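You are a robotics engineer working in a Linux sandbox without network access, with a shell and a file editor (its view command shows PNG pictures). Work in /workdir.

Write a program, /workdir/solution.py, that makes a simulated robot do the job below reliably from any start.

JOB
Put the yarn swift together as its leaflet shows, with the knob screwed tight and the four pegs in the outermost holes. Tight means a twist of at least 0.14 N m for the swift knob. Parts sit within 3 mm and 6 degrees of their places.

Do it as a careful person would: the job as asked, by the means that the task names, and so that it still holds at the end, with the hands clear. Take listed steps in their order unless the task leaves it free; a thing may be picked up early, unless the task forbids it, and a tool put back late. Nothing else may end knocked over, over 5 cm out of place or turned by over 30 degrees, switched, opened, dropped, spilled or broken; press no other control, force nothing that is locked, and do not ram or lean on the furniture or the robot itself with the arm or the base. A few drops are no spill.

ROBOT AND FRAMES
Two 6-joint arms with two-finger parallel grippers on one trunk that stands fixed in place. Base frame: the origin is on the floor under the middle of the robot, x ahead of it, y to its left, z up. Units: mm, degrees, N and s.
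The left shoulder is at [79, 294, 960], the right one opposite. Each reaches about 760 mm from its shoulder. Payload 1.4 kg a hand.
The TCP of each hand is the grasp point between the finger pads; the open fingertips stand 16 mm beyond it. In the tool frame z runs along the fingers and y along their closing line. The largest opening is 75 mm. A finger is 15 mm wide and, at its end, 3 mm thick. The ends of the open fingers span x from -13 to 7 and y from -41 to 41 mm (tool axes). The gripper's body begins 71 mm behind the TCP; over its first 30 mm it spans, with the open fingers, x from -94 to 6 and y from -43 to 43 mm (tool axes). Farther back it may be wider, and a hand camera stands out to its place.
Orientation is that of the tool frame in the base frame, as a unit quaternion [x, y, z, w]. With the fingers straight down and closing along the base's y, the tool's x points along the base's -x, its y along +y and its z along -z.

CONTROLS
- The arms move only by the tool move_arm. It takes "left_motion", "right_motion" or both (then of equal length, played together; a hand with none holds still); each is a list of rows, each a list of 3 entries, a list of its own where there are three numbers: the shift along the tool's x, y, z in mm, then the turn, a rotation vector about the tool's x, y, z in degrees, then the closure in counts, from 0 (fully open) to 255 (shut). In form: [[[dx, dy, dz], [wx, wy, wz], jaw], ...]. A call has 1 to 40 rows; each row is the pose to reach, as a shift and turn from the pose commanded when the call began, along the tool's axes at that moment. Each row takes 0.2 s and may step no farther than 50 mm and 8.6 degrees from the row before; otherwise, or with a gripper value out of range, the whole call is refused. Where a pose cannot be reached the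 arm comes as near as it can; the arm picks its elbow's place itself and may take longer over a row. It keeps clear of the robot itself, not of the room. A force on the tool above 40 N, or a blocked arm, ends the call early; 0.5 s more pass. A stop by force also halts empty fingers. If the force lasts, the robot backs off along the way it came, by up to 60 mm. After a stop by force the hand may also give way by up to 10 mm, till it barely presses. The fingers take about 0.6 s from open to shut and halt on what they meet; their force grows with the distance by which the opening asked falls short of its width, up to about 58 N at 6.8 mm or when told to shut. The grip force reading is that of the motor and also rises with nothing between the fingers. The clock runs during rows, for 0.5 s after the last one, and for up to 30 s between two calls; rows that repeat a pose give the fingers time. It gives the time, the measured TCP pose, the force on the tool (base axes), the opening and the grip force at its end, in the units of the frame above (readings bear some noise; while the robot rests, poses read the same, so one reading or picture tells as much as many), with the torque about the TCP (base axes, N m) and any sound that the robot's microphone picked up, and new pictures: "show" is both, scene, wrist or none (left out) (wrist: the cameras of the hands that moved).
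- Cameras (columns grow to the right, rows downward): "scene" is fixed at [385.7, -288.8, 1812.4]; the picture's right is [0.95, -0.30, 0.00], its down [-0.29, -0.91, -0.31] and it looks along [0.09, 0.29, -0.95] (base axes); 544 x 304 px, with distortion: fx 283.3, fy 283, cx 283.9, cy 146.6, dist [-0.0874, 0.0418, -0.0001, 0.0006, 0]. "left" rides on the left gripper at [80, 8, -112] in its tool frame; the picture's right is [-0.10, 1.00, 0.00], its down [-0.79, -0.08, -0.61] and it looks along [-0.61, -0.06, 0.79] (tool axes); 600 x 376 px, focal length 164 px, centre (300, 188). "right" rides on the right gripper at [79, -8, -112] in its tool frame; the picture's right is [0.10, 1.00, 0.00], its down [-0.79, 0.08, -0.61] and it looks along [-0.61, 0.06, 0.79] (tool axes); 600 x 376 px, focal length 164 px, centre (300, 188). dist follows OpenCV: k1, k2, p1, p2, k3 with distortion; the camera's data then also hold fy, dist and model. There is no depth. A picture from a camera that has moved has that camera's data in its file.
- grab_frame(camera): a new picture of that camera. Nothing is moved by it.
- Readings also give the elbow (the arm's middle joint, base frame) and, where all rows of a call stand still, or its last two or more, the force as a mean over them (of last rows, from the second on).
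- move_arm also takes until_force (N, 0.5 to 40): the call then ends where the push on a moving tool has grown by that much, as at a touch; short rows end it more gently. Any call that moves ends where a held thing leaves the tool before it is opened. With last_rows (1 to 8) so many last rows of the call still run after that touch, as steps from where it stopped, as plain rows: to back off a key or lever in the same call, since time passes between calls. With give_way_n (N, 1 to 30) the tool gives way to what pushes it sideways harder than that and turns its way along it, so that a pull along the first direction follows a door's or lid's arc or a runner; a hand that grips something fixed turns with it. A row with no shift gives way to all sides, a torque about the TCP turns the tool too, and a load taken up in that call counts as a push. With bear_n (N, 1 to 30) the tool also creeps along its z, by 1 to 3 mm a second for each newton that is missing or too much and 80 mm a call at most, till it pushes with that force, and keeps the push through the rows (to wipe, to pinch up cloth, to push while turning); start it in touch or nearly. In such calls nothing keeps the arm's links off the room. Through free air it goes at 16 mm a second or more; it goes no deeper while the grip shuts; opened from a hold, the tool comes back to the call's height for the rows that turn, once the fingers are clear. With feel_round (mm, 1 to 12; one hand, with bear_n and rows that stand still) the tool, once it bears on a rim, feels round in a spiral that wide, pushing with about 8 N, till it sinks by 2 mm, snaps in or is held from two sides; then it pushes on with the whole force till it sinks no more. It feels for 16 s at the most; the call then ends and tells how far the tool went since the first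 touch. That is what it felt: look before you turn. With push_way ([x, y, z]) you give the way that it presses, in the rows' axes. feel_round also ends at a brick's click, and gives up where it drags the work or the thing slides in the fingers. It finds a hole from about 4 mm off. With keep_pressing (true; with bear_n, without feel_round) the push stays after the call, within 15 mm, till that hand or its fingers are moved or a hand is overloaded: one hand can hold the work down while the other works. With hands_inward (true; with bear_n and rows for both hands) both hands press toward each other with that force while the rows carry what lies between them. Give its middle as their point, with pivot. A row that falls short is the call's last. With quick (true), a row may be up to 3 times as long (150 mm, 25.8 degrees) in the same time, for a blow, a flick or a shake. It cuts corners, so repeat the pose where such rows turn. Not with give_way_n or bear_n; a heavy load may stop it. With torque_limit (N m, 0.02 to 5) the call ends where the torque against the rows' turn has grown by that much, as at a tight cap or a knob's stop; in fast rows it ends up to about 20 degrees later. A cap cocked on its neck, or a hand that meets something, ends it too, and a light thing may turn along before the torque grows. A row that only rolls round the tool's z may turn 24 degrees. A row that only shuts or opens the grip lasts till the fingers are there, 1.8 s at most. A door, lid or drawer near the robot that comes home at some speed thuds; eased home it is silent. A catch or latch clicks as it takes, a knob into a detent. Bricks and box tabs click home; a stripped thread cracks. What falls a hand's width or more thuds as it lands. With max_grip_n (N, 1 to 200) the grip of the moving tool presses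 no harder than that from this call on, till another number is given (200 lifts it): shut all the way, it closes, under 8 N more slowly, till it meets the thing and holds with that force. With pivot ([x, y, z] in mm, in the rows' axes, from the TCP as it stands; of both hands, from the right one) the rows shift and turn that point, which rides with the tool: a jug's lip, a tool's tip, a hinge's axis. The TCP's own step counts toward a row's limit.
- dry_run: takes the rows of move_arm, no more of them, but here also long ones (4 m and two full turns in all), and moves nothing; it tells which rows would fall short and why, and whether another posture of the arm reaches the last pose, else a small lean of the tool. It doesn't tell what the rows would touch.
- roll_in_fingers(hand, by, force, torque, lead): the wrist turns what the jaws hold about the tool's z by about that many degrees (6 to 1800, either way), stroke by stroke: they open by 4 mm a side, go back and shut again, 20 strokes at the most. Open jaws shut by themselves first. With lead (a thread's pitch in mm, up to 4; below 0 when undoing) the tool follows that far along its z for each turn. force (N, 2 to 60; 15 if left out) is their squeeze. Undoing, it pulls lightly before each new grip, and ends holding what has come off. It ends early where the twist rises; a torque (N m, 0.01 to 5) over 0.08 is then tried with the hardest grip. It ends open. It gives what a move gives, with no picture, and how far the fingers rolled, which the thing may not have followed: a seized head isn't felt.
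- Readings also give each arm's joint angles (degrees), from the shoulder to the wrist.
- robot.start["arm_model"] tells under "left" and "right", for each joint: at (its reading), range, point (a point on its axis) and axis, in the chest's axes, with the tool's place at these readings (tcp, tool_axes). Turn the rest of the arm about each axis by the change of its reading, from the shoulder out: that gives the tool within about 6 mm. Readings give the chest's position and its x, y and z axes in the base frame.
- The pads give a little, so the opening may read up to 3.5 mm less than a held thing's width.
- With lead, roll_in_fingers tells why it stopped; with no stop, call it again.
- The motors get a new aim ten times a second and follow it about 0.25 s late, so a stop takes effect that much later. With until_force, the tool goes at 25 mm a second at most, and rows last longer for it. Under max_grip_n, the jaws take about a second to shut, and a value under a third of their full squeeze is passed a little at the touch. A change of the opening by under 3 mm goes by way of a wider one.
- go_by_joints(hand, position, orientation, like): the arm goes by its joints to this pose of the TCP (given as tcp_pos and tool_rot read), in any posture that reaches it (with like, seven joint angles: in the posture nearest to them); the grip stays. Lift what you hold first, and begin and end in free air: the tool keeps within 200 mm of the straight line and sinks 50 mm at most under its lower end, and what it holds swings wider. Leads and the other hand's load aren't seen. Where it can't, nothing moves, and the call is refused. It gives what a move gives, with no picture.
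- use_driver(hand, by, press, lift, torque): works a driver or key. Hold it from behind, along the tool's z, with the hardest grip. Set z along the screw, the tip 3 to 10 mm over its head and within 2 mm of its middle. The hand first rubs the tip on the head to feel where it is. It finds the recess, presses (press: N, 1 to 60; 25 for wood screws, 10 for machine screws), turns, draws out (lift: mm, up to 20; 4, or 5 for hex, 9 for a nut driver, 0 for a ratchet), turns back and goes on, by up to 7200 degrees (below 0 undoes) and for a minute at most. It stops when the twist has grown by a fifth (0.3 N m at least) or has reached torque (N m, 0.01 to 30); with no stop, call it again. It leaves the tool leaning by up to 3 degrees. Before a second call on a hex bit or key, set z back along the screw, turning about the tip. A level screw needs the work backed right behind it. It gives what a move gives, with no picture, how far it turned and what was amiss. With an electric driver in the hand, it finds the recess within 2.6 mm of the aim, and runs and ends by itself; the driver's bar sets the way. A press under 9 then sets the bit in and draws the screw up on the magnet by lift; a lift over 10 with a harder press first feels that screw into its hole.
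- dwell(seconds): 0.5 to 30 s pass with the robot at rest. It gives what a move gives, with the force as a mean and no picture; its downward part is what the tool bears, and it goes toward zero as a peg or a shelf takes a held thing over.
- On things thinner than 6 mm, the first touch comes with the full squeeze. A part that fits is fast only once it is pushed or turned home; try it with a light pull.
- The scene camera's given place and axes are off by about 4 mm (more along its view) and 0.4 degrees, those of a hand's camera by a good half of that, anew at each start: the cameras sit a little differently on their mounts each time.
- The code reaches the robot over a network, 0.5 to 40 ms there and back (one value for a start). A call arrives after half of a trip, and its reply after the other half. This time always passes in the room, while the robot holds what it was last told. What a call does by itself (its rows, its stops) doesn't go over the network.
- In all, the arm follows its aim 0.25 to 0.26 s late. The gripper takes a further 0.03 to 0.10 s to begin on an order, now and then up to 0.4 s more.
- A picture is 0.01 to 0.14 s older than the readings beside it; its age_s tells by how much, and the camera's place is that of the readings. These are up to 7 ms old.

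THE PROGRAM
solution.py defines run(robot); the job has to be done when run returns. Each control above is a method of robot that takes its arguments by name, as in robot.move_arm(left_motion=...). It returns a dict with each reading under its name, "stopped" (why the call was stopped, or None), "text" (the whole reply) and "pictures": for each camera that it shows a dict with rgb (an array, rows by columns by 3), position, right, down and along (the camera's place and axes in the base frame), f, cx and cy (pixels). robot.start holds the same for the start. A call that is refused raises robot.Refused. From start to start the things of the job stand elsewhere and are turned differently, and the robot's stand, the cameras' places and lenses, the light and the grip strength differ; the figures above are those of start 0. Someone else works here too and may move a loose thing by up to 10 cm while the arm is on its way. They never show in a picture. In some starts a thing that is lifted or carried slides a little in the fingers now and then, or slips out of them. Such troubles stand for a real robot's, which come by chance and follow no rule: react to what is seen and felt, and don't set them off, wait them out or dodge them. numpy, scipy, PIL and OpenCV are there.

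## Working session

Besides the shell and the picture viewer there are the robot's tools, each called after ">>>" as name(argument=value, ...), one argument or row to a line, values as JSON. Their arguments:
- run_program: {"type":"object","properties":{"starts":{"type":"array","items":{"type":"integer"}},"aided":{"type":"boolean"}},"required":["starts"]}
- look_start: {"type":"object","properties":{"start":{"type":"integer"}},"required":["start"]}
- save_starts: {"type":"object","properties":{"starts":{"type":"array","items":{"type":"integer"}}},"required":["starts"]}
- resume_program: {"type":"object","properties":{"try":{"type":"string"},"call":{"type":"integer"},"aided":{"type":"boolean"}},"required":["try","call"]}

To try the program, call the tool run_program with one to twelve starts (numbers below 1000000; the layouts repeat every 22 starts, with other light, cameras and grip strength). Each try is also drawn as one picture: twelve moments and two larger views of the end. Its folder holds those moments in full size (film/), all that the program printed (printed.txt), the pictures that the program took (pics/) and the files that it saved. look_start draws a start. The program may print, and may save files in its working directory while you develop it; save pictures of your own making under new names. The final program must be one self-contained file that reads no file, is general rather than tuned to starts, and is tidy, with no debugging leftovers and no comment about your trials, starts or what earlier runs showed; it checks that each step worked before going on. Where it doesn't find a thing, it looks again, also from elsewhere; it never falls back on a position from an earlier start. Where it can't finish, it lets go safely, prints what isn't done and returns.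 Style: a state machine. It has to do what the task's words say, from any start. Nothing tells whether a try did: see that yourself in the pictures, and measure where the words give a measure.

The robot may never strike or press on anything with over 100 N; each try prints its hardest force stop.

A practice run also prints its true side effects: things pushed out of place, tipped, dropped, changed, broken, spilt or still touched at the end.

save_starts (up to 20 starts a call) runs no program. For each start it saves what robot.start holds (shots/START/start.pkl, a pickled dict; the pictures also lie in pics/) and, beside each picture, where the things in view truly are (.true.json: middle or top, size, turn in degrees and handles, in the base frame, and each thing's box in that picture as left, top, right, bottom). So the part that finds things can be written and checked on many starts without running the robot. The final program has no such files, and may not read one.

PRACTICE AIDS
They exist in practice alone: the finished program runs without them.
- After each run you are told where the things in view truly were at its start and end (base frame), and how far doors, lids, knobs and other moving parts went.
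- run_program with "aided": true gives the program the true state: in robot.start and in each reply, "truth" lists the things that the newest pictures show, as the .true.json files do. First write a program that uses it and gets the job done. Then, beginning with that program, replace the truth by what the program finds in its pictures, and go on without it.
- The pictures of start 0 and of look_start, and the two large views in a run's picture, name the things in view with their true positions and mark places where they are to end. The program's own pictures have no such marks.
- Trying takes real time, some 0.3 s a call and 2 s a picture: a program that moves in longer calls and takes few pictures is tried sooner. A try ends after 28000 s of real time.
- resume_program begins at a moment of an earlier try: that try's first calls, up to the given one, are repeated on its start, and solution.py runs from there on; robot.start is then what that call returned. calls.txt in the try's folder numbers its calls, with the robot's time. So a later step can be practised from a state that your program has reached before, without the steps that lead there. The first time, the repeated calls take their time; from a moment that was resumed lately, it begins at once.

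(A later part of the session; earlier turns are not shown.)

```bash
cd /workdir; cat src/70_skills.py
```

```text
# --------------------------------------------------------------------------------------- skills

SLIDE = np.array([3., .3, 3., 1., 4., 1.])
LOOSE = np.array([5., 5., 1.5, 3., 3., 2.])
STRIDE = 20
CIRCLES = spin(Z, np.arange(1, 25) * 30.)[:, :2, 0] * np.interp(range(24), (-1, 2, 20, 23), (0, 1, 1, 0))[:, None]
ROSETTE = spin(Z, np.arange(1, 31) * 6.)[:, :, 0] * np.sin(np.arange(1, 31) * np.pi / 6)[:, None]


class Lost(Trouble):
    """A part is not where it was thought to be."""

    def __init__(self, part):
        super().__init__(f'the {part.kind} is not where it was')
        self.part = part


class Worker(Finder):
    """What the hands can do with the parts."""

    def sight(self, hand, part, doubt=SLIDE):
        """Look at a part: it has to show where it is thought to be, unless something hides that place."""
        for width in (1, 2.5):
            fit, riders = self.look(hand, part, np.multiply(doubt, width)), self.riders(part)
            if fit and (fit.shown(*riders) < 2 or fit.match(*riders) > (.25 if part is hand.load else .37)):
                return
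        raise Lost(part)

    @staticmethod
    def check_place(part, planned):
        """Give a plan up if the part turns out to lie elsewhere; if far off, it has to be sought anew."""
        moved = norm(part.world()[:3, 3] - planned[:3, 3])
        if moved > 6:
            raise Lost(part) if moved > 20 else Trouble(f'the {part.kind} lies elsewhere')

    def pick(self, plan):
        """Close in on a part, looking on the way, and pinch it."""
        hand, part = plan.hand, plan.part
        first, clear = part.world(), part.shape.height - plan.grasp[2, 3] + 24

        def grasp(height=0.):
            return self.within_reach(hand, above(part.world() @ plan.grasp, height))

        self.make_room(hand)
        self.travel(hand, grasp(clear + 22), part.shape.width + FINGER_ROOM)
        for height in (clear, 0, 0, 0):
            self.sight(hand, part, FREE * 1.5 if part.parent else LOOSE)
            self.check_place(part, first)
            miss = hand.T[:3, 3] - grasp()[:3, 3]
            if norm(miss[:2]) < 2 and -2 < miss[2] < 1.2:
                break
            hand.line(grasp(height), 8, trim=IN_AIR)
        hand.grip(0, rows=6)
        if not -4 < hand.width - part.shape.width < 6:
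            raise Lost(part)
        part.doubt(ON_PLANE * 1.5)
        self.sight(hand, part, FREE * 2)
        hand.origin = hand.T
        part.put(part.world(), hand.node, 0)
        rolled = np.degrees(np.arcsin(plan.grasp[2, 1])) * np.sign(plan.grasp[1, 1])
        hand.load, hand.hold = part, about(apply(part.T, Z * 9), spin(part.T[:3, 0], rolled / 2)) @ part.T

    def let_go(self, hand, parent=None):
        part = hand.load
        hand.grip(part.shape.width + 12)
        part.put(part.world(), parent, FREE * 1.5)
        hand.load = None

    def leave(self, hand, part):
        """Lift the open fingers clear of a part."""
        top = apply(part.world(), part.shape.hull())[:, 2].max()
        self.rise(hand, max(top + 34 - hand.T[2, 3], 10))

    def put_back(self, hand):
        """Set the held part down where it was taken from."""
        part = hand.load
        if norm(hand.T[:2, 3] - hand.origin[:2, 3]) > 15:
            self.rise(hand, max(BOARD_TOP + BOLT_TIP + 12 - part.world()[2, 3], 10))
            self.travel(hand, self.within_reach(hand, above(hand.origin, 30)))
        hand.trace(between(hand.T, hand.origin, eased(40, 4)))
        self.let_go(hand)
        self.leave(hand, part)

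    def back_off(self, hand):
        """Open the fingers and lift them from among the things."""
        if hand.adrift or self.clearance(hand.T, hand.width) < 15:
            hand.grip(min(hand.width + 12, OPEN))
            self.rise(hand, 60)

    def miss(self, hand, seat):
        """Where the held part is, seen from its seat."""
        return untwist(inv(seat()) @ hand.load.world())

    def hover(self, hand, seat, height, offset=1.3, turn=3.):
        """Bring the held part to just above a height over its seat, to within an offset and a turn."""
        part = hand.load
        for margin in (9, 5, 4, 4, 4):
            self.sight(hand, part)
            miss = self.miss(hand, seat)
            if norm(miss[:2]) < offset and abs(miss[5]) < turn and miss[2] < height + 11:
                break
            hand.line(above(seat(), height + margin) @ inv(part.T), 4, trim=IN_AIR)

    def approach(self, hand, seat, mouth):
        """Carry the held part over its seat; it meets bolt or hole `mouth` mm above that."""
        if norm(self.miss(hand, seat)[:2]) > 15:
            self.rise(hand, 25)
            self.travel(hand, self.within_reach(hand, above(seat(), mouth + 22) @ inv(hand.load.T)))
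        else:
            self.rise(hand, max(mouth + 6 - self.miss(hand, seat)[2], 4))
        self.hover(hand, seat, mouth)

    def feel(self, hand, seat, height, size):
        """Lead the held part to and fro over the bolt's tip, with so light a touch that it slides."""
        heights = height + np.linspace(.5, -3.5, len(ROSETTE))
        hand.trace(above(shift(size * ROSETTE) @ seat(), heights) @ inv(hand.load.T), trim=SLIDING)

    def wiggle(self, hand, seat, height, size):
        """Press the held part down and work it round the bolt, rocking it as it goes."""
        way = twist(CIRCLES @ [(size + 4, 0, 0, 0, 2, 0), (0, size + 4, 0, 2, 0, 0)])
        hand.trace(above(seat(), height + 9) @ way @ shift(-9 * Z) @ inv(hand.load.T), push=-3 * Z, at=seat()[:3, 3])

    def sink(self, hand, seat, goal, search, sizes, slack=0.):
        """Lower the held part to a height over its seat, searching where it sticks; tells whether it got there.

        Each search adds some slack to the height that will do.
        """
        for searches, size in enumerate((*sizes, None)):
            hand.line(above(seat(), goal - 3) @ inv(hand.load.T), 4)
            self.sight(hand, hand.load)
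            miss = self.miss(hand, seat)
            if norm(miss[:2]) > 7:
                break
            if miss[2] < goal + 2.5 + slack * searches:
                return True
            if size:
                search(hand, seat, miss[2], size)
        return False

    def thread(self, hand, seat, mouth):
        """Get the hole of the held part over the bolt and slide it down to its seat."""
        for _ in range(4):
            miss = self.miss(hand, seat)
            if miss[2] > mouth - 4 or norm(miss[:2]) > 7:
                self.approach(hand, seat, mouth)
                if not self.sink(hand, seat, mouth - 6.5, self.feel, (3, 4)):
                    continue
            if hand.load.kind in NOTCH:
                hand.line(above(seat(), 21) @ inv(hand.load.T), 5)
                self.hover(hand, seat, 10, 4, .6)
            if self.sink(hand, seat, 0, self.wiggle, (3, 5), 1.7):
                return
        raise Trouble(f'the {hand.load.kind} does not go down the bolt')

    def catch_thread(self, hand, mouth):
        """Set the held knob on the bolt and turn it till a light pull no longer lifts it."""
        knob, rim = hand.load, mouth
        first, last = self.stroke(hand, inv(knob.T))
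        sweep = min(first - last, 70)

        def seat(turned=0.):
            return self.on_bolt(BOLT_TIP - mouth, start - turned)

        def height():
            self.look(hand)
            return self.miss(hand, seat)[2]

        for start in last + sweep + (first - last - sweep) * np.array([.4, 0, .8]):
            self.approach(hand, seat, mouth)
            hand.line(above(seat(), rim - 5) @ inv(knob.T), 3)
            level = height()
            for size in (2.5, 3.5, 4.5):
                if level > rim - 1.7:
                    hand.trace(shift(size * ROSETTE) @ above(seat(), rim - 4) @ inv(knob.T), push=-1.5 * Z, trim=SLIDING)
                    level = height()
            turn = above(seat(sweep * eased(sweep, 8)), level) @ inv(knob.T)
            hand.trace(turn, push=-5 * Z)
            level = height()
            hand.trace(above(hand.T, 3 * eased(3, 3)), push=3 * Z)
            if height() < level + 2.5 and norm(self.miss(hand, seat)[:2]) < 4:
                hand.trace(above(seat(sweep), [level]) @ inv(knob.T))
                return
            rim = np.clip(level, mouth - 3, mouth + 3)
        raise Trouble('the knob does not catch the thread')

    @staticmethod
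    @contextlib.contextmanager
    def rocking(bar):
        """For the time of a look, allow for a bar being pushed down at one end."""
        known = bar.cov
        bar.doubt((0, 0, 0, 0, 1, 0))
        try:
            yield
        finally:
            bar.T, bar.cov = upright(bar.T), known

    def plug(self, hand, seat, arm):
        """Sweep the held peg's pin over the hole till it drops in, and push it home."""
        peg, sweep = hand.load, 3.5 * np.sin(np.linspace(0, 2 * np.pi, 13)[1:])

        def measure():
            """The peg's offset from the hole, and how far it stands over its seat."""
            with self.rocking(arm):
                self.sight(hand, arm, (0, 0, 0, 0, 2, 0))
                offset = (peg.world() - seat())[:3, 3] * (1, 1, 0)
                return offset, self.miss(hand, seat)[2] if norm(offset) < 4 else np.inf

        depth = measure()[1] if norm(self.miss(hand, seat)[:3]) < PIN else np.inf
        for _ in range(3):
            if depth > 11.5:
                self.approach(hand, seat, PIN)
                hand.line(above(seat(), 9) @ inv(peg.T), 3)
            along, across = arm.world()[:3, :2].T
            aim_off = np.zeros(3)
            for aside in np.outer((0, 0, 1.3, -1.3), across):
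                if depth > 11.5:
                    hand.trace(shift(np.outer(sweep, along) + aside + aim_off) @ above(seat(), 9) @ inv(peg.T))
                    offset, depth = measure()
                    aim_off = np.clip(aim_off + .7 * (aside - offset), -3.5, 3.5)
            for push in (3, 6):
                if depth < 11.5:
                    hand.line(above(seat(), -push) @ inv(peg.T), 3)
                    depth = measure()[1]
                    if depth < push:
                        return
        raise Trouble('the peg does not go into its hole')

    def pull(self, part):
        """Hook the shut fingers behind a bar that lies far off and draw it nearer; tells whether that could be done."""
        T, best, ways = part.world(), None, np.arange(0, 130, STRIDE)
        inward = T[:3, 1] * -np.sign(T[0, 1])

        def stride(start, offset):
            """The bar's pose after one more stride: off its middle, the hook also turns it."""
            turn = np.degrees(STRIDE / part.shape.length) * np.tanh(offset / 30) * np.cross(T[:3, 0], inward)[2] * 1.3
            return shift(inward * STRIDE) @ about(apply(start, X * offset), spin(Z, turn)) @ start

        def free(at):
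            return self.gaps(apply(above(at, np.array([8, 45])), part.shape.hull()), [part]).min() > 3

        offset, heading, pitch, roll = grid(range(-200, 201, 20), range(-30, 31, 15), range(30, 56, 5), (-90, 0, 90)).T
        R = aim(bearing(-inward) + heading, pitch) @ spin(Z, roll)
        behind = part.shape.width / 2 + 5 + 15 * np.tan(np.radians(pitch + 8))
        starts = pose(R, T[:3, 3] + np.outer(offset, T[:3, 0]) - np.outer(behind, inward) + Z * 3.5 - R @ (2, 0, 16))
        for hand in self.hands:
            room = np.minimum(hand.calibration.inverse(starts)[1], hand.calibration.inverse(above(starts, 22))[1])
            cost = np.where(room > 4, 14 / np.maximum(room, 4) + abs(offset) / 30 + pitch / 12, np.inf)
            for i in np.argsort(cost):
                if cost[i] - ways[-1] / 15 >= (best[0] if best else np.inf):
                    break
                if self.clearance(starts[i], 0) > -2.5 and free(stride(T, offset[i])):
                    clear = self.clearance(above(shift(np.outer(ways + 6, inward)) @ starts[i], 3), 0, [part]) > 2
                    way = ways[np.cumprod(clear) > 0].max(initial=0)
                    if way and (best is None or cost[i] - way / 15 < best[0]):
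                        best = cost[i] - way / 15, hand, starts[i], offset[i], way
        if best is None:
            return False
        _, hand, start, offset, way = best
        self.make_room(hand)
        self.travel(hand, self.within_reach(hand, above(start, 40)), 0)
        for height in (20, 0, 0, 0):
            self.sight(hand, part, ON_PLANE * 5)
            self.check_place(part, T)
            if hand.T[2, 3] < start[2, 3] + 1.5:
                break
            hand.line(above(start, height), 8)
        gone = 0
        while gone < way and free(stride(part.world(), offset)):
            gone += STRIDE
            hand.line(shift(inward * (gone + 5) - Z * 2) @ start, 7, push=inward * 2 - Z * 3)
            part.put(stride(part.world(), offset), None, (3, 1, 0, 0, 0, 0))
            part.doubt((0, 5, 0, 0, 0, 2.5), part.world() @ shift(X * offset))
            self.look(hand, part, ON_PLANE * 6)
        hand.line(self.within_reach(hand, shift(inward * (gone - 6) + Z * 25) @ start))
        self.sight(hand, part, (6, 20, 0, 0, 0, 5))
        return True

    def turn_arms(self, angle):
        """Straddle a spoke with the fingers and lead it round the bolt."""
        lower, best = self.things['lower'], None
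        turning = self.riders(lower)
        spokes = [0, 180] + [90, 270] * (self.things['upper'] in turning)
        spoke, radius, heading, pitch = grid(spokes, (80, 110, 140), (0, 180), range(-10, 41, 10)).T
        R = aim(heading, pitch)
        holds = pose(spin(Z, spoke)) @ pose(R, np.outer(radius, X) + Z * 6 - R @ (2, 0, 16))
        for share in (1, 2, 3, 4):
            arc = lower.world() @ pose(spin(Z, np.linspace(0, angle / share, 7)))[:, None] @ holds
            for hand in self.hands:
                room = np.minimum(hand.calibration.inverse(arc)[1].min(0),
                                  hand.calibration.inverse(above(arc[[0, -1]], 25))[1].min(0))
                cost = np.where(room > 6, 40 / np.maximum(room, 6) + abs(pitch - 15) / 30 - radius / 100, np.inf)
                for i in np.argsort(cost):
                    if cost[i] >= (best[0] if best else np.inf):
                        break
                    if self.clearance(arc[0, i], 46) > 1 and self.clearance(arc[:, i], 46, turning).min() > 4:
                        best = cost[i], hand, holds[i]
            if best:
                break
        else:
            raise Trouble('no hand can turn the arms')
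        _, hand, hold = best
        self.make_room(hand)
        self.travel(hand, self.within_reach(hand, above(lower.world() @ hold, 40)), 46)
        for height in (18, 0):
            self.sight(hand, lower, Z_TURN * 4)
            hand.line(above(lower.world() @ hold, height), 8)
        hand.grip(33)
        arc = lower.world() @ pose(spin(Z, angle / share * eased(abs(angle / share), 5)))
        hand.trace(arc @ hold)
        lower.T = lower.T @ pose(spin(Z, angle / share))
        lower.doubt(Z_TURN * 2)
        self.things['base'].doubt(ON_PLANE * 2)
        hand.grip(42)
        self.rise(hand, 35)
        self.sight(hand, lower, Z_TURN * 8)

    def on_bolt(self, height, yaw=0.):
        return shift(self.things['base'].world()[:3, 3] + Z * height) @ pose(spin(Z, yaw))

    def stroke(self, hand, hold):
        """The first and last yaw of the widest clockwise turn of the knob that a hand can follow."""
        yaws = bearing(self.on_bolt(0)[:3, 3] - hand.kinematics.points[0]) - bearing(-hold[:3, 0]) + np.arange(-90, 91, 4)
        tools = self.on_bolt(72, yaws) @ hold
        room = np.minimum(hand.calibration.inverse(tools)[1], hand.calibration.inverse(above(tools, 20))[1] + 4)
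        blocked = np.flatnonzero(np.r_[1, (room < 10) | (self.clearance(tools, 44, [self.things['knob']]) < 1), 1])
        i = np.argmax(np.diff(blocked))
        return yaws[max(blocked[i + 1] - 2, 0)], yaws[blocked[i]]

    def tighten(self):
        """Screw the knob down, stroke by stroke, till it takes more than the twist that is asked."""
        knob, base = self.things['knob'], self.things['base']

        def merit(option):
            _, hold, first, last = option
            return min(first - last, 160) - 60 * abs(hold[2, 0] + .25)

        holds = above(grasps('knob')[0][:26:2], 2)
        hand, hold, first, last = max(((hand, hold, *self.stroke(hand, hold)) for hand in self.hands for hold in holds),
                                      key=merit)
        if first - last < 24:
            raise Trouble('no hand can turn the knob')

        def tools(start, end, rate=7.5):
            return self.on_bolt(knob.T[2, 3], np.linspace(start, end, int(abs(end - start) / rate) + 2)[1:]) @ hold

        self.make_room(hand)
        self.travel(hand, self.within_reach(hand, self.on_bolt(knob.T[2, 3] + 35, first) @ hold), 46)
        yaw, snug, idle = first, False, [.06]
        for _ in range(int(3200 / (first - last)) + 6):
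            base.doubt((1, 1, 0, 0, 0, 6 if snug else 2))
            self.sight(hand, knob, FREE * 2)
            hand.line(self.on_bolt(knob.T[2, 3], yaw) @ hold, 6)
            hand.grip(0, 22 if snug else 13, rows=3)
            if abs(hand.width - knob.shape.width) > 4:
                raise Trouble('the fingers did not meet the knob')
            pieces = int((first - last) / (46 if knob.T[2, 3] > 73.5 else 16)) + 1
            for end in yaw - np.arange(6, 19, 3) if snug else np.linspace(first, last, pieces + 1)[1:]:
                hand.trace(tools(yaw, end, 3 if snug else 7.5), push=-5 * Z)
                knob.T[2, 3] = max(knob.T[2, 3] - (yaw - end) / 360, 72.5)
                yaw, torque = end, hand.torque[2] - np.median(idle)
                if torque > (.18 if snug else .08):
                    break
                idle += [] if snug else [hand.torque[2]]
            if snug and torque > .16:
                hand.trace(tools(yaw, yaw), 2, jaw=jaw_for(46))
                self.rise(hand, 35)
                self.sight(hand, knob, FREE)
                self.find_feet([self.view])
                return
            snug = torque > .08
            back = (first + last) / 2 + 10 if snug else first
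            hand.trace(tools(yaw, back), 3, jaw=jaw_for(46))
            yaw = back
            knob.doubt((0, 0, .3, 0, 0, 0))
        raise Trouble('the knob does not get tight')
```

```bash
cd /workdir; cat src/80_job.py src/60_find.py
```

```text
# -------------------------------------------------------------------------------------- the job

STACK = dict(foot=0, spacer=20, lower=42, upper=42, washer=60, knob=72)
ANY_YAW = np.arange(0, 360, 15.)
EASY = 5.5
TRIES = 10


class Job(Worker):
    """The leaflet's steps as a state machine: each state is a method that returns the next one."""

    def __init__(self, robot):
        super().__init__(robot)
        self.done, self.failures, self.moves = set(), collections.Counter(), collections.Counter()
        self.step, self.trouble = 'survey', None
        self.plan = self.holder = self.place = None

    def run(self):
        state = self.begin
        while state:
            try:
                state = state()
            except (Trouble, self.robot.Refused) as trouble:
                self.trouble = trouble
                self.failures[self.step] += 1
                spare = TRIES - self.failures[self.step]
                state = self.recover if spare > 0 else self.give_up if spare > -4 else None
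        if self.left_to_do():
            print(f'Not done: {", ".join(self.left_to_do())}; {self.trouble}.')

    def left_to_do(self):
        return [step for step in ('survey', *STACK, 'tightening', *PEGS, 'inspection') if step not in self.done]

    def mouth(self):
        """How far over its seat the present part meets the bolt or the hole."""
        return PIN if self.step in PEGS else BOLT_TIP - STACK[self.step] - NOTCH.get(self.step, 0)

    def seat(self):
        return self.holder.world() @ self.place

    def seats(self):
        """Where the present part may go: what it would ride on, its pose on that, and a cost."""
        base, lower, upper = (self.things[name] for name in ('base', 'lower', 'upper'))
        if self.step in PEGS:
            taken = [self.things[peg].world()[:3, 3] for peg in PEGS if peg in self.done]
            return [(arm, pose(spin(Z, yaw), (x, 0, arm.shape.height - PIN)), 0)
                    for arm in (lower, upper) for x in (-OUTER_HOLE, OUTER_HOLE) for yaw in ANY_YAW
                    if all(norm(apply(arm.world(), X * x) - place) > 20 for place in taken)]
        if self.step in ('foot', 'upper'):
            return [(base if self.step == 'foot' else lower, pose(spin(Z, yaw)), 0) for yaw in (90, 270)]
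        if self.step == 'lower':
            aside = 105 if upper.world()[1, 3] > 0 else 75
            return [(base, inv(base.world()) @ self.on_bolt(STACK['lower'], yaw), abs(wrap(yaw - aside, 180)) / 5)
                    for yaw in ANY_YAW if self.arms_clear(np.array([yaw]))]
        return [(base, pose(spin(Z, yaw), Z * STACK[self.step]), 0) for yaw in ANY_YAW]

    def arms_clear(self, yaws):
        """Whether the crossed arms pass everything that isn't part of the swift at these yaws."""
        base, arms = self.things['base'], [self.things['lower'], self.things['upper']]
        cross = self.on_bolt(STACK['lower'], np.r_[yaws, yaws + 90])
        own = self.riders(base) + arms
        return self.gaps(apply(cross, SHAPES['lower'].hull()), own).min() > 6

    def planned(self):
        """Work out how to take the present part to a seat; tells whether there is a way."""
        holders, places, costs = zip(*self.seats())
        seats = np.array([holder.world() @ place for holder, place in zip(holders, places)])
        lift = self.mouth() + NOTCH.get(self.step, 0) + 10
        self.plan = self.best_plan(self.things[self.step], seats, lift, np.array(costs), self.failures[self.step] // 2 * 3)
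        if self.plan:
            self.holder, self.place = holders[self.plan.seat], places[self.plan.seat]
        return self.plan is not None

    def skew(self):
        """By how much the arms have to turn to lie over the feet."""
        lower, upper = self.things['lower'], self.things['upper']
        play = wrap(bearing(upper.T[:3, 0]), 90) if upper.parent is lower else 0
        return -wrap(bearing(lower.T[:3, 0]) + play / 2, 90)

    def may_turn(self, angle):
        return self.arms_clear(bearing(self.things['lower'].world()[:3, 0]) + np.linspace(0, angle, 2 + int(abs(angle) / 3)))

    def turn_by(self, angle):
        lower = self.things['lower']
        for _ in range(6):
            before = bearing(lower.T[:3, 0])
            self.turn_arms(angle)
            angle -= wrap(bearing(lower.T[:3, 0]) - before)
            if abs(angle) < 8:
                return

    def entered(self, hand):
        """Whether the held part has got onto the bolt or into its hole."""
        miss = self.miss(hand, self.seat)
        return norm(miss[:2]) < 5 and miss[2] < self.mouth() - 5

    def regain(self, part):
        """Look for a lost part from above: first where it was, with what it rides on, then everywhere."""
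        bottom = part.lineage()[-1]
        hand = self.hands[int(part.world()[1, 3] < 0)]
        riders = self.riders(bottom)
        for _ in itertools.islice(self.overlook(hand), 1, 2):
            for sigma in ((6, 6, 0, 0, 0, 4), (35, 35, 0, 0, 0, 18)) if len(riders) > 1 else ():
                fit = self.look(hand, bottom, sigma)
                if fit and fit.match(*riders) > .6:
                    if fit.shown(part) < 5 or fit.match(part) > .35:
                        return
                    bottom = part
                    break
        self.search(next(name for name, thing in self.things.items() if thing is bottom))

    # The states

    def begin(self):
        self.survey()
        self.done.add('survey')
        return self.choose

    def choose(self):
        """Go on with the first step that isn't done."""
        if not self.left_to_do():
            return self.withdraw
        self.step = self.left_to_do()[0]
        return dict(survey=self.begin, tightening=self.screw_down, inspection=self.inspect).get(self.step, self.fetch)

    def fetch(self):
        if self.step not in self.things:
            self.search(self.step)
        if not self.planned() or self.plan.cost > EASY + 7 * self.moves[self.step]:
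            return self.bring_in_reach
        self.pick(self.plan)
        return self.insert

    def bring_in_reach(self):
        """Turn the arms out of the way, or draw a far bar nearer."""
        lower, part, plan = self.things['lower'], self.things[self.step], self.plan
        self.moves[self.step] += 1
        if self.moves[self.step] < 6:
            now = lower.T
            for angle in sorted(self.skew() + np.arange(-90, 91, 22.5), key=lambda a: abs(a) - 40 * (a == self.skew())):
                if 'lower' in self.done and abs(angle) > 8 and self.may_turn(angle):
                    lower.T = now @ pose(spin(Z, angle))
                    helps, lower.T = self.planned() and (plan is None or self.plan.cost < plan.cost - 3), now
                    if helps and (self.plan.cost < EASY or not part.shape.boxes):
                        self.turn_by(angle)
                        return self.fetch
            if part.shape.boxes and self.pull(part):
                return self.fetch
        if plan is None:
            raise Trouble(f'no hand can take the {self.step} to its place')
        return self.fetch

    def insert(self):
        hand = self.plan.hand
        if self.step in PEGS:
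            self.plug(hand, self.seat, self.holder)
        elif self.step == 'knob':
            self.catch_thread(hand, self.mouth())
        else:
            self.thread(hand, self.seat, self.mouth())
        self.let_go(hand, self.holder)
        return self.verify

    def verify(self):
        """See that the part sits where it belongs now that it is let go."""
        hand, part, place = self.plan.hand, self.plan.part, self.place
        if self.step == 'knob':
            place = above(place, np.clip(part.T[2, 3] - place[2, 3], 0, self.mouth()))
        elif self.step == 'lower':
            place = pose(upright(part.T)[:3, :3], place[:3, 3])
        part.put(self.holder.world() @ place, self.holder, (.6, .6, .8, .7, .7, 1))
        with self.rocking(self.holder):
            self.sight(hand, part, (1, 1, 4, 1, 1, 2))
        self.leave(hand, part)
        if norm(part.T[:3, 3] - place[:3, 3]) > 4.5 or lean(part.T) > 6:
            raise Trouble(f'the {self.step} does not sit right')
        if self.step == 'lower':
            place = pose(upright(part.T)[:3, :3], place[:3, 3])
        part.put(self.holder.world() @ place, self.holder, (.6, .6, .3, *[.7 * (self.step in PEGS)] * 2, 0))
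        self.done.add(self.step)
        return self.choose

    def screw_down(self):
        self.tighten()
        self.done.add('tightening')
        return self.choose

    def inspect(self):
        """Turn the arms over the feet and look the swift over from both sides."""
        for _ in range(4):
            if abs(self.skew()) < 2:
                break
            self.turn_arms(self.skew())
        views = [view for hand in self.hands for view in itertools.islice(self.overlook(hand), 1, 2)]
        self.find_feet(views)
        fit = Fit(views, list(self.things.values()), (2,))
        for name in ('foot', 'lower', 'upper', 'knob', *PEGS):
            if fit.shown(self.things[name]) > 8 and fit.match(self.things[name]) < .3:
                raise Trouble(f'the {name} does not show in its place')
        if abs(self.skew()) > 3.5:
            raise Trouble('the arms do not lie over the feet')
        self.done.add('inspection')
        return self.choose

    def recover(self):
        """After a trouble: go on with a part that is still held, else draw back and find what is lost."""
        lost = self.trouble.part if isinstance(self.trouble, Lost) else None
        for hand in self.hands:
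            part = hand.load
            if part and hand.width < part.shape.width - 6:
                part.put(upright(above(part.world(), BOARD_TOP - part.world()[2, 3])), None, 0)
                hand.load, lost = None, part
            elif part and self.failures[self.step] % 2 and lost is None:
                return self.insert
            elif part and self.entered(hand):
                self.let_go(hand, self.holder)
                return self.verify
            elif part and self.step in PEGS:
                return self.insert
            elif part:
                self.put_back(hand)
            self.back_off(hand)
        if lost:
            self.regain(lost)
        return self.choose

    def withdraw(self):
        for hand in self.hands:
            self.park(hand)

    def give_up(self):
        """Leave a held part on the bolt or in its hole if it has got that far, else put it back."""
        for hand in self.hands:
            part = hand.load
            if part and self.entered(hand):
                self.let_go(hand, self.holder)
                self.leave(hand, part)
            elif part:
                self.put_back(hand)
            self.back_off(hand)
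        return self.withdraw


def run(robot):
    Job(robot).run()
# -------------------------------------------------------------------------------------- finding

BARS, DISCS = ('lower', 'upper', 'rack', 'base', 'foot'), ('spacer', 'knob', 'washer')
PEGS = ('peg1', 'peg2', 'peg3', 'peg4')
CELL = 4.
PLAN_X, PLAN_Y = np.arange(240, 841, CELL), np.arange(-720, 621, CELL)
PLAN = grid(PLAN_X, PLAN_Y)
LIGHT_WOOD, DARK_WOOD = (.25, .6, .03), (-.33, .73, -.04)
TINT_BESIDE_BOARD = dict(lower=LIGHT_WOOD, upper=LIGHT_WOOD, rack=LIGHT_WOOD, base=DARK_WOOD, foot=DARK_WOOD,
                         washer=DARK_WOOD, peg=DARK_WOOD, spacer=(.48, .33, 0), knob=(-.8, .21, -.03))


def on_plan(height):
    return np.c_[PLAN, np.full(len(PLAN), height)]


def blobs(likeness, weight, length, width, yaws, rim=14):
    """The best places for a bar or disc in a plan of the bench: score, x, y and yaw."""
    weight, likeness = (a.reshape(len(PLAN_X), -1).astype(np.float32) for a in (weight, likeness))
    reach = int((np.hypot(length, width) / 2 + rim) / CELL) + 2
    offsets = grid(*[np.arange(-reach, reach + 1) * CELL] * 2)
    scores = []
    for yaw in yaws:
        local = offsets @ spin(Z, yaw)[:2, :2]
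        out = (abs(local) - (length / 2, width / 2)).max(1) if length > width else norm(local, axis=1) - width / 2
        means = []
        for zone, least in ((out < -2, .55), ((out > 3) & (out < 3 + rim), .3)):
            kernel = (zone / zone.sum()).reshape(2 * reach + 1, -1).astype(np.float32)
            seen, found = (cv2.filter2D(a, -1, kernel, borderType=cv2.BORDER_CONSTANT) for a in (weight, weight * likeness))
            means.append(found / np.maximum(seen, least))
        scores.append(means[0] - means[1])
    score, yaw = np.max(scores, 0).ravel(), np.array(yaws)[np.argmax(scores, 0).ravel()]
    peaks = []
    while len(peaks) < 4 and score.max() > .15:
        i = score.argmax()
        peaks.append((score[i], *PLAN[i], yaw[i]))
        local = (PLAN - PLAN[i]) @ spin(Z, yaw[i])[:2, :2]
        score[(abs(local) < (length * .7, width)).all(1)] = 0
    return peaks


class Finder(Bench):
    """Finds the things in the pictures, without knowing where they are."""

    def __init__(self, robot):
        super().__init__(robot)
        picture = robot.start['pictures']['scene']
        self.given_camera = frame([picture[axis] for axis in ('right', 'down', 'along')], picture['position'])
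        self.scene_camera, self.astray = Node(self.given_camera), {}

    def scene(self):
        """A new picture from the fixed camera, with the robot's arms left out."""
        view = View(self.robot.grab_frame(camera='scene')['pictures']['scene'], self.scene_camera)
        for hand in self.hands:
            for points in hand.limbs():
                view.hide(points)
        return view

    def find_board(self, views):
        """Place the board, and the fixed camera by it; gives the share of its edges that were seen."""
        self.scene_camera.put(self.given_camera, None, 0)
        blue, weight = np.zeros((2, len(PLAN)))
        for view in views:
            uv = view.project(on_plan(BOARD_TOP))[0]
            bright, red, green = tints(view.soft)[view.pixels(uv)].T
            blue += view.shows(uv) & (bright > 4.1) & (red < -.02) & (abs(green) < .11)
            weight += view.shows(uv)
        peaks = blobs(blue / np.maximum(weight, 1), weight > 0, *2 * BOARD_HALF, np.arange(-110, -69, 2), 30)
        if not peaks or peaks[0][0] < .35:
            return 0
        _, x, y, yaw = peaks[0]
        board = self.things['board'] = Node(pose(spin(Z, yaw), (x, y, BOARD_TOP)), None, (12, 6, 0, 0, 0, 1.5), 'board')
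        self.scene_camera.doubt((1, 1, 8, .1, .1, 0))
        for node in (board, self.scene_camera):
            align(views, [board], node)
        fit = Fit(views, [board])
        fit.keep()
        board.cov, self.scene_camera.cov = np.zeros((6, 6)), np.diag([4, 4, 9, .04, .04, .04])
        return fit.match(board)

    def candidates(self, kind, views, others):
        """Places where something of the part's colour and size lies."""
        shape, board = SHAPES[kind], self.things['board']
        points = on_plan(BOARD_TOP + min(shape.height, 20) / 2)
        over_board = (abs(apply(inv(board.T), points)[:, :2]) < BOARD_HALF).all(1)
        likeness, weight, clear = np.zeros((3, len(points)))
        for view in views:
            uv, seen = view.project(points)
            free = view.shows(uv, [apply(thing.world(), thing.shape.hull()) for thing in others if thing is not board])
            tint = tints(view.soft)[view.pixels(uv)]
            if (free & over_board).sum() > 500:
                unlike = (tint - np.median(tint[free & over_board], 0) - TINT_BESIDE_BOARD[kind]) / (.24, .2, .1)
                sharpness = free * view.f * (view.node.world()[2, 3] - BOARD_TOP) / (seen ** 2).sum(1)
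                likeness += sharpness * np.exp(-(unlike ** 2).sum(1) / 2)
                weight += sharpness
        usable = (weight > .05) & (over_board | (TINT_BESIDE_BOARD[kind] is not LIGHT_WOOD))
        return blobs(likeness / (weight + 1e-6), usable, shape.length, shape.width,
                     np.arange(-90, 90, 3) if shape.boxes else [0])

    def rests(self, kind, x, y, yaw):
        """Ways in which a part may lie near a place, on the board, on the table or leaning on the board's edge."""
        shape, board, flat = SHAPES[kind], self.things['board'].T, spin(Z, yaw)
        local = apply(inv(board), np.array([x, y, 0]))[:2]
        edge = np.argmax(abs(local) - BOARD_HALF)
        outward, beyond = board[:3, edge] * np.sign(local[edge]), abs(local[edge]) - BOARD_HALF[edge]
        reach = abs(outward @ flat[:, :2]) @ (shape.length, shape.width) / 2 if shape.boxes else shape.width / 2
        half, step = shape.height / 2, BOARD_TOP - TABLE_TOP - 1
        tilts = np.geomspace(np.radians(47), np.arcsin(step / 2 / reach), 30)
        overhangs = step / np.tan(tilts) - reach * np.cos(tilts) + half * np.sin(tilts)
        ways, along = {}, 8 if shape.boxes else 3
        for change in (0, -4, 4):
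            centre = np.array([x, y, 0]) + outward * change
            if beyond + change < 1:
                ways.setdefault('board', (pose(flat, centre + Z * BOARD_TOP), (along, 3, 0, 0, 0, 1.5)))
            elif beyond + change > reach:
                ways.setdefault('table', (pose(flat, centre + Z * (TABLE_TOP + 1)), (along, 3, 1, 0, 0, 1.5)))
            else:
                tilt = np.interp(beyond + change, overhangs, tilts)
                R = spin(np.cross(Z, outward), np.degrees(tilt)) @ flat
                centre[2] = TABLE_TOP + 1 + reach * np.sin(tilt) + half * np.cos(tilt)
                ways[change] = pose(R, centre - R[:, 2] * half), (along, 2.5, 1.5, *((5, 1.5) if shape.boxes else (8, 8)), 1.5)
        return [Node(T, None, sigma, kind) for T, sigma in ways.values()]

    def settle(self, part, views, others):
        """Fit a guessed part to the pictures; gives the share of its edges that they bear out."""
        align(views, others + [part], part)
        fit = Fit(views, others + [part], (3, 2), part)
        fit.keep()
        return fit.match(part) * min(fit.shown(part) / 3, 1)

    def find(self, name, views, least=1.05):
        """Look for a part all over the bench; tells whether it was found."""
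        kind, part = name.rstrip('1234'), self.things.get(name) or self.astray.get(name)
        others = [thing for thing in self.things.values() if part not in thing.lineage()]
        best, most = None, least
        for score, x, y, yaw in self.candidates(kind, views, others):
            far = part is not None and norm(part.world()[:2, 3] - (x, y)) > 150
            for guess in self.rests(kind, x, y, yaw) if score + .9 > most else ():
                merit = score + self.settle(guess, views, others) - .15 * far
                if merit > most:
                    best, most = guess, merit
        if best is None:
            return False
        if part is None:
            part = best
        elif best.shape.boxes and best.T[:3, 0] @ part.world()[:3, 0] < 0:
            best.T = best.T @ pose(spin(Z, 180))
        part.T, part.cov, part.parent = best.T, best.cov * 4, None
        self.things[name] = self.astray.pop(name, part)
        if kind == 'rack':
            for peg, x in zip(PEGS, (75, 25, -25, -75)):
                self.things.setdefault(peg, Node(shift((x, 0, 4)), part, (.3, .3, 0, .7, .7, 0), 'peg'))
        return True

    def tell_apart(self, views, *names):
        """Swap two bars of one size if their notches suit the pictures better that way."""
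        def evidence():
            fit = Fit(views, list(self.things.values()), (2,), a, b)
            return fit.shown(a, b) * (fit.match(a, b) - .6)

        a, b = (self.things[name] for name in names)
        before = evidence()
        a.T, a.cov, b.T, b.cov = b.T, b.cov, a.T, a.cov
        if evidence() < before:
            a.T, a.cov, b.T, b.cov = b.T, b.cov, a.T, a.cov

    def find_feet(self, views):
        """Measure anew how the feet lie, as they may have turned under the arms."""
        base, lower, things = self.things['base'], self.things['lower'], list(self.things.values())
        known, place = lower.cov, lower.T[:3, 3]
        lower.put(lower.world(), None, 0)
        base.doubt(Z_TURN * 18)
        align(views, things, base)
        Fit(views, things, (3, 2), base).keep()
        lower.T, lower.parent, lower.cov = pose(upright(inv(base.T) @ lower.T)[:3, :3], place), base, known

    def park(self, hand):
        """Draw a hand back; the left one no farther out than the board goes, as the room may end there."""
        end = self.things['board'].T[1, 3] + BOARD_HALF[0] if self.things else 0
        rest = pose(aim(0, 8), (285, np.clip(end, 280, 440), 970)) if hand.side == 'left' else pose(aim(-25, 8), (250, -490, 970))
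        if norm(hand.T[:3, 3] - rest[:3, 3]) > 40:
            self.travel(hand, rest)

    def survey(self):
        """Find all things and calibrate both arms by them."""
        self.things, views = {}, [self.scene()]
        self.find_board(views)
        for hand in self.hands:
            self.park(hand)
        views.append(self.scene())
        if self.find_board(views) < .4:
            raise Trouble('the parts board is not to be seen')
        for name in BARS[:2]:
            if self.find(name, views, .75):
                self.things[name].doubt(ON_PLANE * 4)
        for hand in self.hands:
            seen = list(itertools.islice(self.overlook(hand), 2))
            if len(seen) < 2:
                raise Trouble(f'the {hand.side} camera does not make out the board')
            views += seen
        self.things = dict(board=self.things['board'])
        for name in BARS + DISCS:
            if not self.find(name, views):
                self.search(name)
        self.tell_apart(views, 'lower', 'upper')
        self.tell_apart(views, 'base', 'foot')
        Fit(views, list(self.things.values()), (3, 2)).keep()

    def make_room(self, hand):
        for other in self.hands:
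            if other is not hand:
                self.park(other)

    def overlook(self, hand):
        """Yields pictures from high above the hand's half of the board."""
        side, (x, y) = 1 if hand.side == 'left' else -1, self.things['board'].T[:2, 3]
        self.make_room(hand)
        for heading, pitch, ahead, aside, height in ((20, 0, -110, 290, 970), (55, 20, -90, 190, 945),
                                                     (0, 10, -160, 200, 990), (35, -10, -40, 260, 950)):
            tool = pose(aim(-side * heading, pitch), (x + ahead, y * .7 + side * aside, height))
            self.travel(hand, self.within_reach(hand, tool), OPEN)
            if self.look(hand):
                yield self.view

    def search(self, name):
        """Look for a part in new pictures, from more and more places, the nearest first."""
        if name in self.things and not any(thing.parent is self.things[name] for thing in self.things.values()):
            self.astray[name] = self.things.pop(name)
        last = self.things.get(name) or self.astray.get(name)
        views = []
        for hand in self.hands if last and last.world()[1, 3] > 0 else self.hands[::-1]:
            for view in self.overlook(hand):
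                views.append(view)
                if len(views) > 1 and self.find(name, views + [self.scene()]):
                    return
        raise Trouble(f'the {name} is not to be found')
```

```bash
cd /workdir; dev/lg 047_start59 | head -150; cat dev/xlag.py; cat dev/full.py
```

```text
047_start59
0 t0 begin survey: 
board [-20.  -7.] 0.4 
13 t27.9 fetch foot: (rc1.2off-38z19pitch30roll0se) pick4 >21 hover4 sink hover5 sink hover3 sink hover sink wiggle sink wiggle sink hover sink wiggle sink wiggle
!! 85 foot/insert: the right arm cannot reach that far ['thread', 'sink', 'line'] 
85 t269.2 recover foot:  >85 hover
!! 87 foot/insert: the right arm cannot reach that far ['thread', 'approach', 'hover'] 
87 t272.6 recover foot: 
92 t291.1 fetch foot: (rc2.1off38z19pitch30roll0sea) pick3
!! 99 foot/fetch: the foot lies elsewhere ['pick', 'check_place'] 
99 t306.0 recover foot: 
101 t309.7 fetch foot: (rc2.4off-50z19pitch30roll0se) pick
!! 104 foot/fetch: the foot lies elsewhere ['pick', 'check_place'] 
104 t320.2 recover foot: 
104 t320.2 fetch foot: (rc2.7off-39z19pitch40roll0se) pick4 >112 hover5 sink feel sink hover5 sink hover5 sink hover2 sink wiggle sink wiggle
!! 189 foot/insert: the right arm cannot reach that far ['thread', 'sink', 'line'] 
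189 t627.4 recover foot:  >189 hover
!! 192 foot/insert: the right arm cannot reach that far ['thread', 'approach', 'hover'] 
192 t634.5 recover foot: 
197 t652.3 fetch foot: NONE
197 t652.3 bring_in_reach foot: pull
!! 197 foot/bring_in_reach: no hand can take the foot to its place [] 
197 t652.3 recover foot: 
197 t652.3 fetch foot: NONE
197 t652.3 bring_in_reach foot: pull
!! 197 foot/bring_in_reach: no hand can take the foot to its place [] 
197 t652.3 recover foot: 
197 t652.3 fetch foot: NONE
197 t652.3 bring_in_reach foot: pull
!! 197 foot/bring_in_reach: no hand can take the foot to its place [] 
197 t652.3 recover foot: 
197 t652.3 fetch foot: NONE
197 t652.3 bring_in_reach foot: pull
!! 197 foot/bring_in_reach: no hand can take the foot to its place [] 
197 t652.3 give_up foot: 
197 t652.3 withdraw foot: 
END ['foot', 'spacer', 'lower', 'upper', 'washer', 'knob', 'tightening', 'peg1', 'peg2', 'peg3', 'peg4', 'inspection'] {'foot': 10} real 1839 cpu 77 
_f = Hand.follow
ROWS = []
def _follow(self, path, *a, **k):
    q0, lag0, T0 = self.true_q, self.lag, self.T
    fr = sys._getframe(1)
    while fr.f_code.co_name in ('follow', 'trace', 'line', 'grip', 'rise'): fr = fr.f_back
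    _f(self, path, *a, **k)
    ROWS.append((self.robot.n, self.side, fr.f_code.co_name, q0, lag0, path, self.true_q, self.lag, self.load.kind if self.load else None))
    if WATCH[0] <= self.robot.n <= WATCH[1]:
        print(self.robot.n, fr.f_code.co_name[:6].ljust(6), 'step', (path[-1] - q0).round(2), 'err', (self.true_q - path[-1]).round(2), 'lag', self.lag.round(2), 'mm', (self.T[:3, 3] - self.calibration.forward(path[-1])[:3, 3]).round(1))
    if self.robot.n > WATCH[1]: raise SystemExit
Hand.follow = _follow
WATCH = eval(os.environ['WATCH'])
draw_fit = lambda f: None
import builtins, traceback
_LOG = open('log.txt', 'w')
def log(*a): builtins.print(*a, file=_LOG); _LOG.flush()
def say(*a): builtins.print(*a); log(*a)
def _true(self, part, c):
    ts = [t for t in self.robot.last.get('truth') or [] if t['name'].split()[-1] == part.kind or t['name'] == 'swift arm' and part.kind == ('upper' if t['tilt'] > 90 else 'lower')]
    if not ts: return ''
    t = min(ts, key=lambda t: norm(t['centre'] - c)); return f" TRUE d{(c - t['centre']).round(1)} y{t['yaw']:.0f} t{t['tilt']}"
LOOK = Bench.look
def _look(self, hand, part=None, *a, **kw):
    f = LOOK(self, hand, part, *a, **kw); fr = sys._getframe(1); part = part or hand.load
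    if fr.f_code.co_name == 'sight': fr = fr.f_back
    o = f"{self.robot.n:4d} {hand.side[0]} {fr.f_code.co_name:9s} " + ('FAIL' if f is None else f'{f.match(*f.things):.2f}') + f" {hand.T[:3,3].round(0)} F{hand.force.round(0)} w{hand.width}"
    if part is not None and f is not None and part in f.things:
        W = part.world(); c = apply(W, Z * part.shape.height / 2)
        o += f" {part.kind} {f.match(part):.2f}/{f.shown(part):.0f} {c.round(1)} y{bearing(W[:3,0]):.1f} t{lean(W):.1f}" + _true(self, part, c)
    if hand.load and fr.f_code.co_name != 'pick' and self.holder: o += f" miss{untwist(inv(self.holder.world()) @ hand.load.world() @ inv(self.place)).round(1)[3:]}{(apply(inv(self.holder.world()), hand.load.world()[:3,3]) - self.place[:3,3]).round(1)}"
    log(o); return f
Bench.look = _look
def desc(p):
    if p is None: return 'NONE'
    G=p.grasp; return f"{p.part.kind} {p.hand.side[0]} c{p.cost:4.1f} off{G[0,3]:4.0f} z{G[2,3]:.0f} pitch{np.degrees(np.arcsin(-G[2,0])):3.0f} roll{np.degrees(np.arcsin(G[2,1])):3.0f} seat{p.seat:2d}"
def _t(self): return self.robot.last.get('t') or self.robot.__dict__.get('tt', 0)
def _state(name):
    old = getattr(Job, name)
    def state(self):
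        if name in ('choose', 'insert', 'recover'):
            v, t = self.view, self.trouble; self.view = None
            self.trouble = None; self.saved = (name, str(t), getattr(t, 'part', None)); save_state(self, f'state_{self.robot.n}.pkl'); self.view, self.trouble = v, t
        if name != 'choose': log(f'== {self.robot.n} t{_t(self)} {name} {self.step}')
        try: return old(self)
        except (Trouble, self.robot.Refused) as e:
            say(f'!! {self.robot.n} {self.step}/{name}: {str(e)[:150]}', [f.name for f in traceback.extract_tb(e.__traceback__)[2:5]]); raise
        finally:
            if name == 'begin' and 'board' in self.things: log(report(self, start_number()))
    setattr(Job, name, state)
for _n in 'begin choose fetch bring_in_reach insert verify screw_down inspect recover withdraw give_up'.split(): _state(_n)
def _note(cls, name, f):
    old = getattr(cls, name)
    def m(self, *a, **k):
        r = old(self, *a, **k); log(f'{self.robot.n:4d}   {name}', f(self, r, *a)); return r
    setattr(cls, name, m)
_note(Job, 'planned', lambda s, r: desc(s.plan))
_note(Worker, 'wiggle', lambda s, r, h, seat, *a: f'{s.miss(h, seat)[:3].round(1)} F{h.force}')
_note(Worker, 'feel', lambda s, r, h, seat, *a: f'{s.miss(h, seat)[:3].round(1)} F{h.force}')
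_note(Worker, 'stroke', lambda s, r, *a: r) if 0 else 0
_note(Worker, 'turn_arms', lambda s, r, a: f"{a:.0f} skew {s.skew():.1f}")
_note(Finder, 'find', lambda s, r, n, *a: f"{n} {r} " + (f"{s.things[n].T[:3,3].round(0)} y{bearing(s.things[n].T[:3,0]):.0f} t{lean(s.things[n].T):.0f}" if r else ''))
_send = Hand.send
def send(self, *a, **k):
    _send(self, *a, **k); self.robot.tt = self.robot.last['t']; fr = sys._getframe(1)
    while fr.f_code.co_name in ('follow', 'trace', 'line', 'grip', 'rise'): fr = fr.f_back
    snd = [l for l in self.robot.last['text'].split('\n') if not l.startswith(('left', 'right', 'chest', 't:')) and l.strip()]
    if snd: log(f'{self.robot.n:4d}   {fr.f_code.co_name} TEXT', str(snd)[:200])
    if fr.f_code.co_name == 'tighten' and 'push' not in k and self.width < 40: log(f'{self.robot.n:4d}   twist {self.torque[2]} F{self.force}')
Hand.send = send
def report(b, s):
    th = things_from_truth(s); B = b.things['board'].T; W = th['board'].T @ inv(B)
    o = f'board {(B[:2,3]-th["board"].T[:2,3]).round(0)} {bearing(B[:3,0])+90:.1f} '
    for n in BARS + DISCS:
        if n not in b.things: o += f'| {n} NONE '; continue
        if n not in th: o += f'| {n} ?? '; continue
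        c = lambda T: apply(T, Z * min(SHAPES[n].height, 22) / 2)
        d = c(W @ b.things[n].world()) - c(th[n].world())
        if norm(d) > 2.5: o += f'| {n} {d.round(0)} '
        if lean(b.things[n].T) > 2: o += f'({n} {lean(b.things[n].T):.0f}) '
    return o
RESUME = None
_note(Worker, 'pull', lambda s, r, p: r)
def run(robot):
    if RESUME:
        path = RESUME[start_number()]
        n = int(path.split('_')[-1].split('.')[0]); robot = Rec(robot, n); b = load_state('/workdir/runs/' + path, robot)
        b.__dict__.setdefault('moves', collections.Counter())
        name, text, part = b.saved; b.trouble = Lost(part) if part else Trouble(text); b.begin = getattr(b, name)
    else:
        robot = Rec(robot); b = Job(robot)
    OVERLAY[0] = (robot, 'ov'); t = time.time()
    b.run(); say('END', b.left_to_do(), dict(b.failures), f'real {time.time() - t:.0f} cpu {time.process_time():.0f}')
```

```bash
cd /workdir; dev/ex 047_start59 13 90 230; ls runs/047_start59 | head -30
```

```text
  13 r overlook  0.91 [ 459. -214.  946.] F[ 4. -0.  0.] w74.9
  13   find lower True [618.  -3. 749.] y-90 t0
  13   find upper True [679. -63. 749.] y-90 t0
  13   find rack True [501. 221. 749.] y-90 t0
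  13   find base True [504. -34. 749.] y-44 t0
  13   find foot True [ 468. -404.  749.] y-84 t0
  13   find spacer True [ 504. -186.  749.] y-0 t0
  13   find knob True [ 622. -421.  749.] y0 t0
  13   find washer True [ 405. -156.  749.] y-0 t0
== 13 t27.9 fetch foot
  13   planned foot r c 1.2 off -38 z19 pitch 30 roll  0 seat 0
  15 r pick      0.96 [ 458. -365.  813.] F[ 1. -0.  1.] w52.1 foot 0.94/91 [ 467.1 -404.5  759. ] y-84.3 t0.0
  17 r pick      0.95 [ 462. -367.  794.] F[-3. -0.  1.] w52.1 foot 0.94/88 [ 467.  -404.5  759. ] y-84.3 t0.0
  19 r pick      0.97 [ 464. -368.  769.] F[0. 0. 0.] w52.1 foot 0.96/81 [ 466.9 -404.6  759. ] y-84.3 t0.0
  21 r pick      0.94 [ 463. -367.  768.] F[0. 0. 2.] w35.3 foot 0.94/62 [ 467.5 -404.   759. ] y-84.3 t0.0
== 21 t57.8 insert foot
  25 r hover     0.86 [477. -60. 864.] F[ 1. -1.  0.] w35.3 foot 0.88/52 [502.  -33.5 855.7] y45.5 t0.3 miss[0.2 0.1 0.3][-1.  -0.7 96.7]
  27 r hover     0.88 [477. -58. 851.] F[0. 0. 0.] w35.3 foot 0.86/52 [502.4 -31.8 842.4] y45.5 t0.2 miss[-0.1 -0.2  0.4][-1.5  0.7 83.4]
  29 r hover     0.87 [477. -58. 846.] F[1. 0. 0.] w35.3 foot 0.82/51 [502.2 -31.8 837.8] y45.4 t0.1 miss[-0.  -0.1  0.3][-1.5  0.4 78.8]
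  31 r hover     0.86 [477. -59. 843.] F[0. 1. 0.] w35.3 foot 0.80/51 [502.4 -32.6 834.5] y45.1 t0.1 miss[-0.   0.1  0. ][-0.7  0.1 75.5]
  33 r sink      0.88 [478. -60. 831.] F[-0.  1.  1.] w35.3 foot 0.81/49 [503.3 -33.5 822.8] y45.0 t0.1 miss[ 0.   0.1 -0. ][ 0.7  0.2 63.8]
  35 r hover     0.79 [489. -48. 826.] F[-4. -2. 10.] w35.3 foot 0.83/47 [515.1 -21.5 820.1] y45.5 t4.3 miss[ 4.3 -0.4 -1.9][ 1.2 10.8 61.1]
  37 r hover     0.77 [492. -48. 824.] F[-7. -4. 11.] w35.3 foot 0.78/48 [516.6 -20.4 817.5] y47.4 t3.7 miss[ 3.7 -0.6 -0.1][ 1.7 11.2 58.5]
  39 r hover     0.77 [493. -48. 822.] F[-8. -4. 15.] w35.3 foot 0.75/46 [518.  -19.8 815.8] y47.8 t3.5 miss[ 3.5 -0.6  0.2][ 2.2 11.1 56.8]
  41 r hover     0.77 [494. -48. 821.] F[-9. -5. 14.] w35.3 foot 0.75/47 [518.7 -19.7 815.2] y48.2 t3.8 miss[ 3.7 -1.   0.5][ 3.1 10.6 56.2]
  43 r hover     0.74 [495. -48. 821.] F[-8. -5. 15.] w35.3 foot 0.76/48 [519.7 -19.7 814.9] y47.9 t3.9 miss[ 3.8 -0.9  0.2][ 3.8 10.4 55.9]
  46 r sink      0.75 [498. -44. 820.] F[-11.  -8.  20.] w35.3 foot 0.78/47 [523.  -16.4 814. ] y47.8 t4.2 miss[ 3.9 -1.6  0.4][ 1.8 10.9 55.1]
  48 r hover     0.81 [493. -49. 831.] F[-1. -0. -4.] w35.3 foot 0.79/50 [518.  -21.7 823.8] y47.5 t2.7 miss[ 2.2 -1.5  2.2][ 0.3  7.  64.8]
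  50 r hover     0.88 [487. -53. 846.] F[-0. -0. -2.] w35.3 foot 0.81/51 [512.5 -26.5 837.3] y45.2 t0.6 miss[-0.5 -0.4  0.3][-0.2  1.5 78.3]
  52 r hover     0.86 [485. -54. 841.] F[ 5.  3. -2.] w35.3 foot 0.82/51 [510.4 -27.8 832.3] y44.8 t0.4 miss[-0.4 -0.   0. ][-0.4 -0.9 73.3]
  54 r sink      0.88 [486. -54. 829.] F[1. 0. 1.] w35.3 foot 0.79/47 [511.3 -28.  820.3] y44.7 t0.2 miss[-0.2 -0.  -0. ][ 0.3 -0.5 61.3]
  56 r hover     0.84 [486. -54. 788.] F[-0.  0. -0.] w35.3 foot 0.69/53 [511.3 -28.  779.7] y44.6 t0.0 miss[-0. -0.  0.][ 0.4 -0.5 20.7]
  58 r sink      0.83 [491. -49. 780.] F[-2. -2.  5.] w35.3 foot 0.71/57 [517.3 -22.9 772.9] y44.8 t2.3 miss[ 2.3 -0.   1.8][-0.2  1.5 13.9]
  59   wiggle [-2.2 -0.9  7.6] F[ 4.   1.5 -0.1]
  61 r sink      0.80 [490. -50. 776.] F[-4. -1.  4.] w35.3 foot 0.68/61 [516.2 -24.  766.9] y43.1 t3.0 miss[ 2.9 -0.6  0.8][0.2 0.4 7.9]
  62   wiggle [ 2.5 -0.5  8. ] F[ 0.1 -0.7  1.6]
  64 r sink      0.78 [492. -47. 777.] F[0. 0. 3.] w35.3 foot 0.76/58 [519.1 -22.5 772. ] y41.9 t6.7 miss[ 6.7 -0.   1. ][ 0.1 -0.3 13.1]
  66 r hover     0.85 [494. -45. 788.] F[-4. -3. -1.] w35.3 foot 0.74/58 [520.2 -21.2 779.5] y41.0 t0.4 miss[ 0.4 -0.1  0.5][-0.2  0.8 20.5]
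  68 r sink      0.82 [497. -42. 781.] F[-3. -2.  4.] w35.3 foot 0.77/58 [523.5 -18.6 773.2] y40.8 t1.7 miss[ 1.7 -0.2  1.4][-0.   1.6 14.2]
  72   wiggle [-1.2 -2.9  8.9] F[ 0.9  0.4 -0.2]
  74 r sink      0.78 [497. -43. 777.] F[ 0. -0.  4.] w35.3 foot 0.76/58 [524.7 -20.6 767.1] y39.4 t1.9 miss[ 1.8 -0.8  0.4][1.4 0.9 8.1]
  85   wiggle [-4.7  5.8 15.8] F[-5.5 -2.7  1.2]
!! 85 foot/insert: the right arm cannot reach that far ['thread', 'sink', 'line']
== 85 t269.2 recover foot
== 85 t269.2 insert foot
  87 r hover     0.79 [476. -49. 846.] F[-1. -0. -2.] w35.7 foot 0.88/46 [502.9 -27.  842.2] y39.4 t9.5 miss[9.5 0.2 6. ][ -0.4 -15.9  83.3]
!! 87 foot/insert: the right arm cannot reach that far ['thread', 'approach', 'hover']
== 87 t272.6 recover foot
calls.txt
film
film.png
log.txt
ov
pics
printed.txt
replies.pkl
solution.py
state_101.pkl
state_104.pkl
state_112.pkl
state_13.pkl
state_189.pkl
state_192.pkl
state_197.pkl
state_21.pkl
state_85.pkl
state_87.pkl
state_92.pkl
state_99.pkl
```

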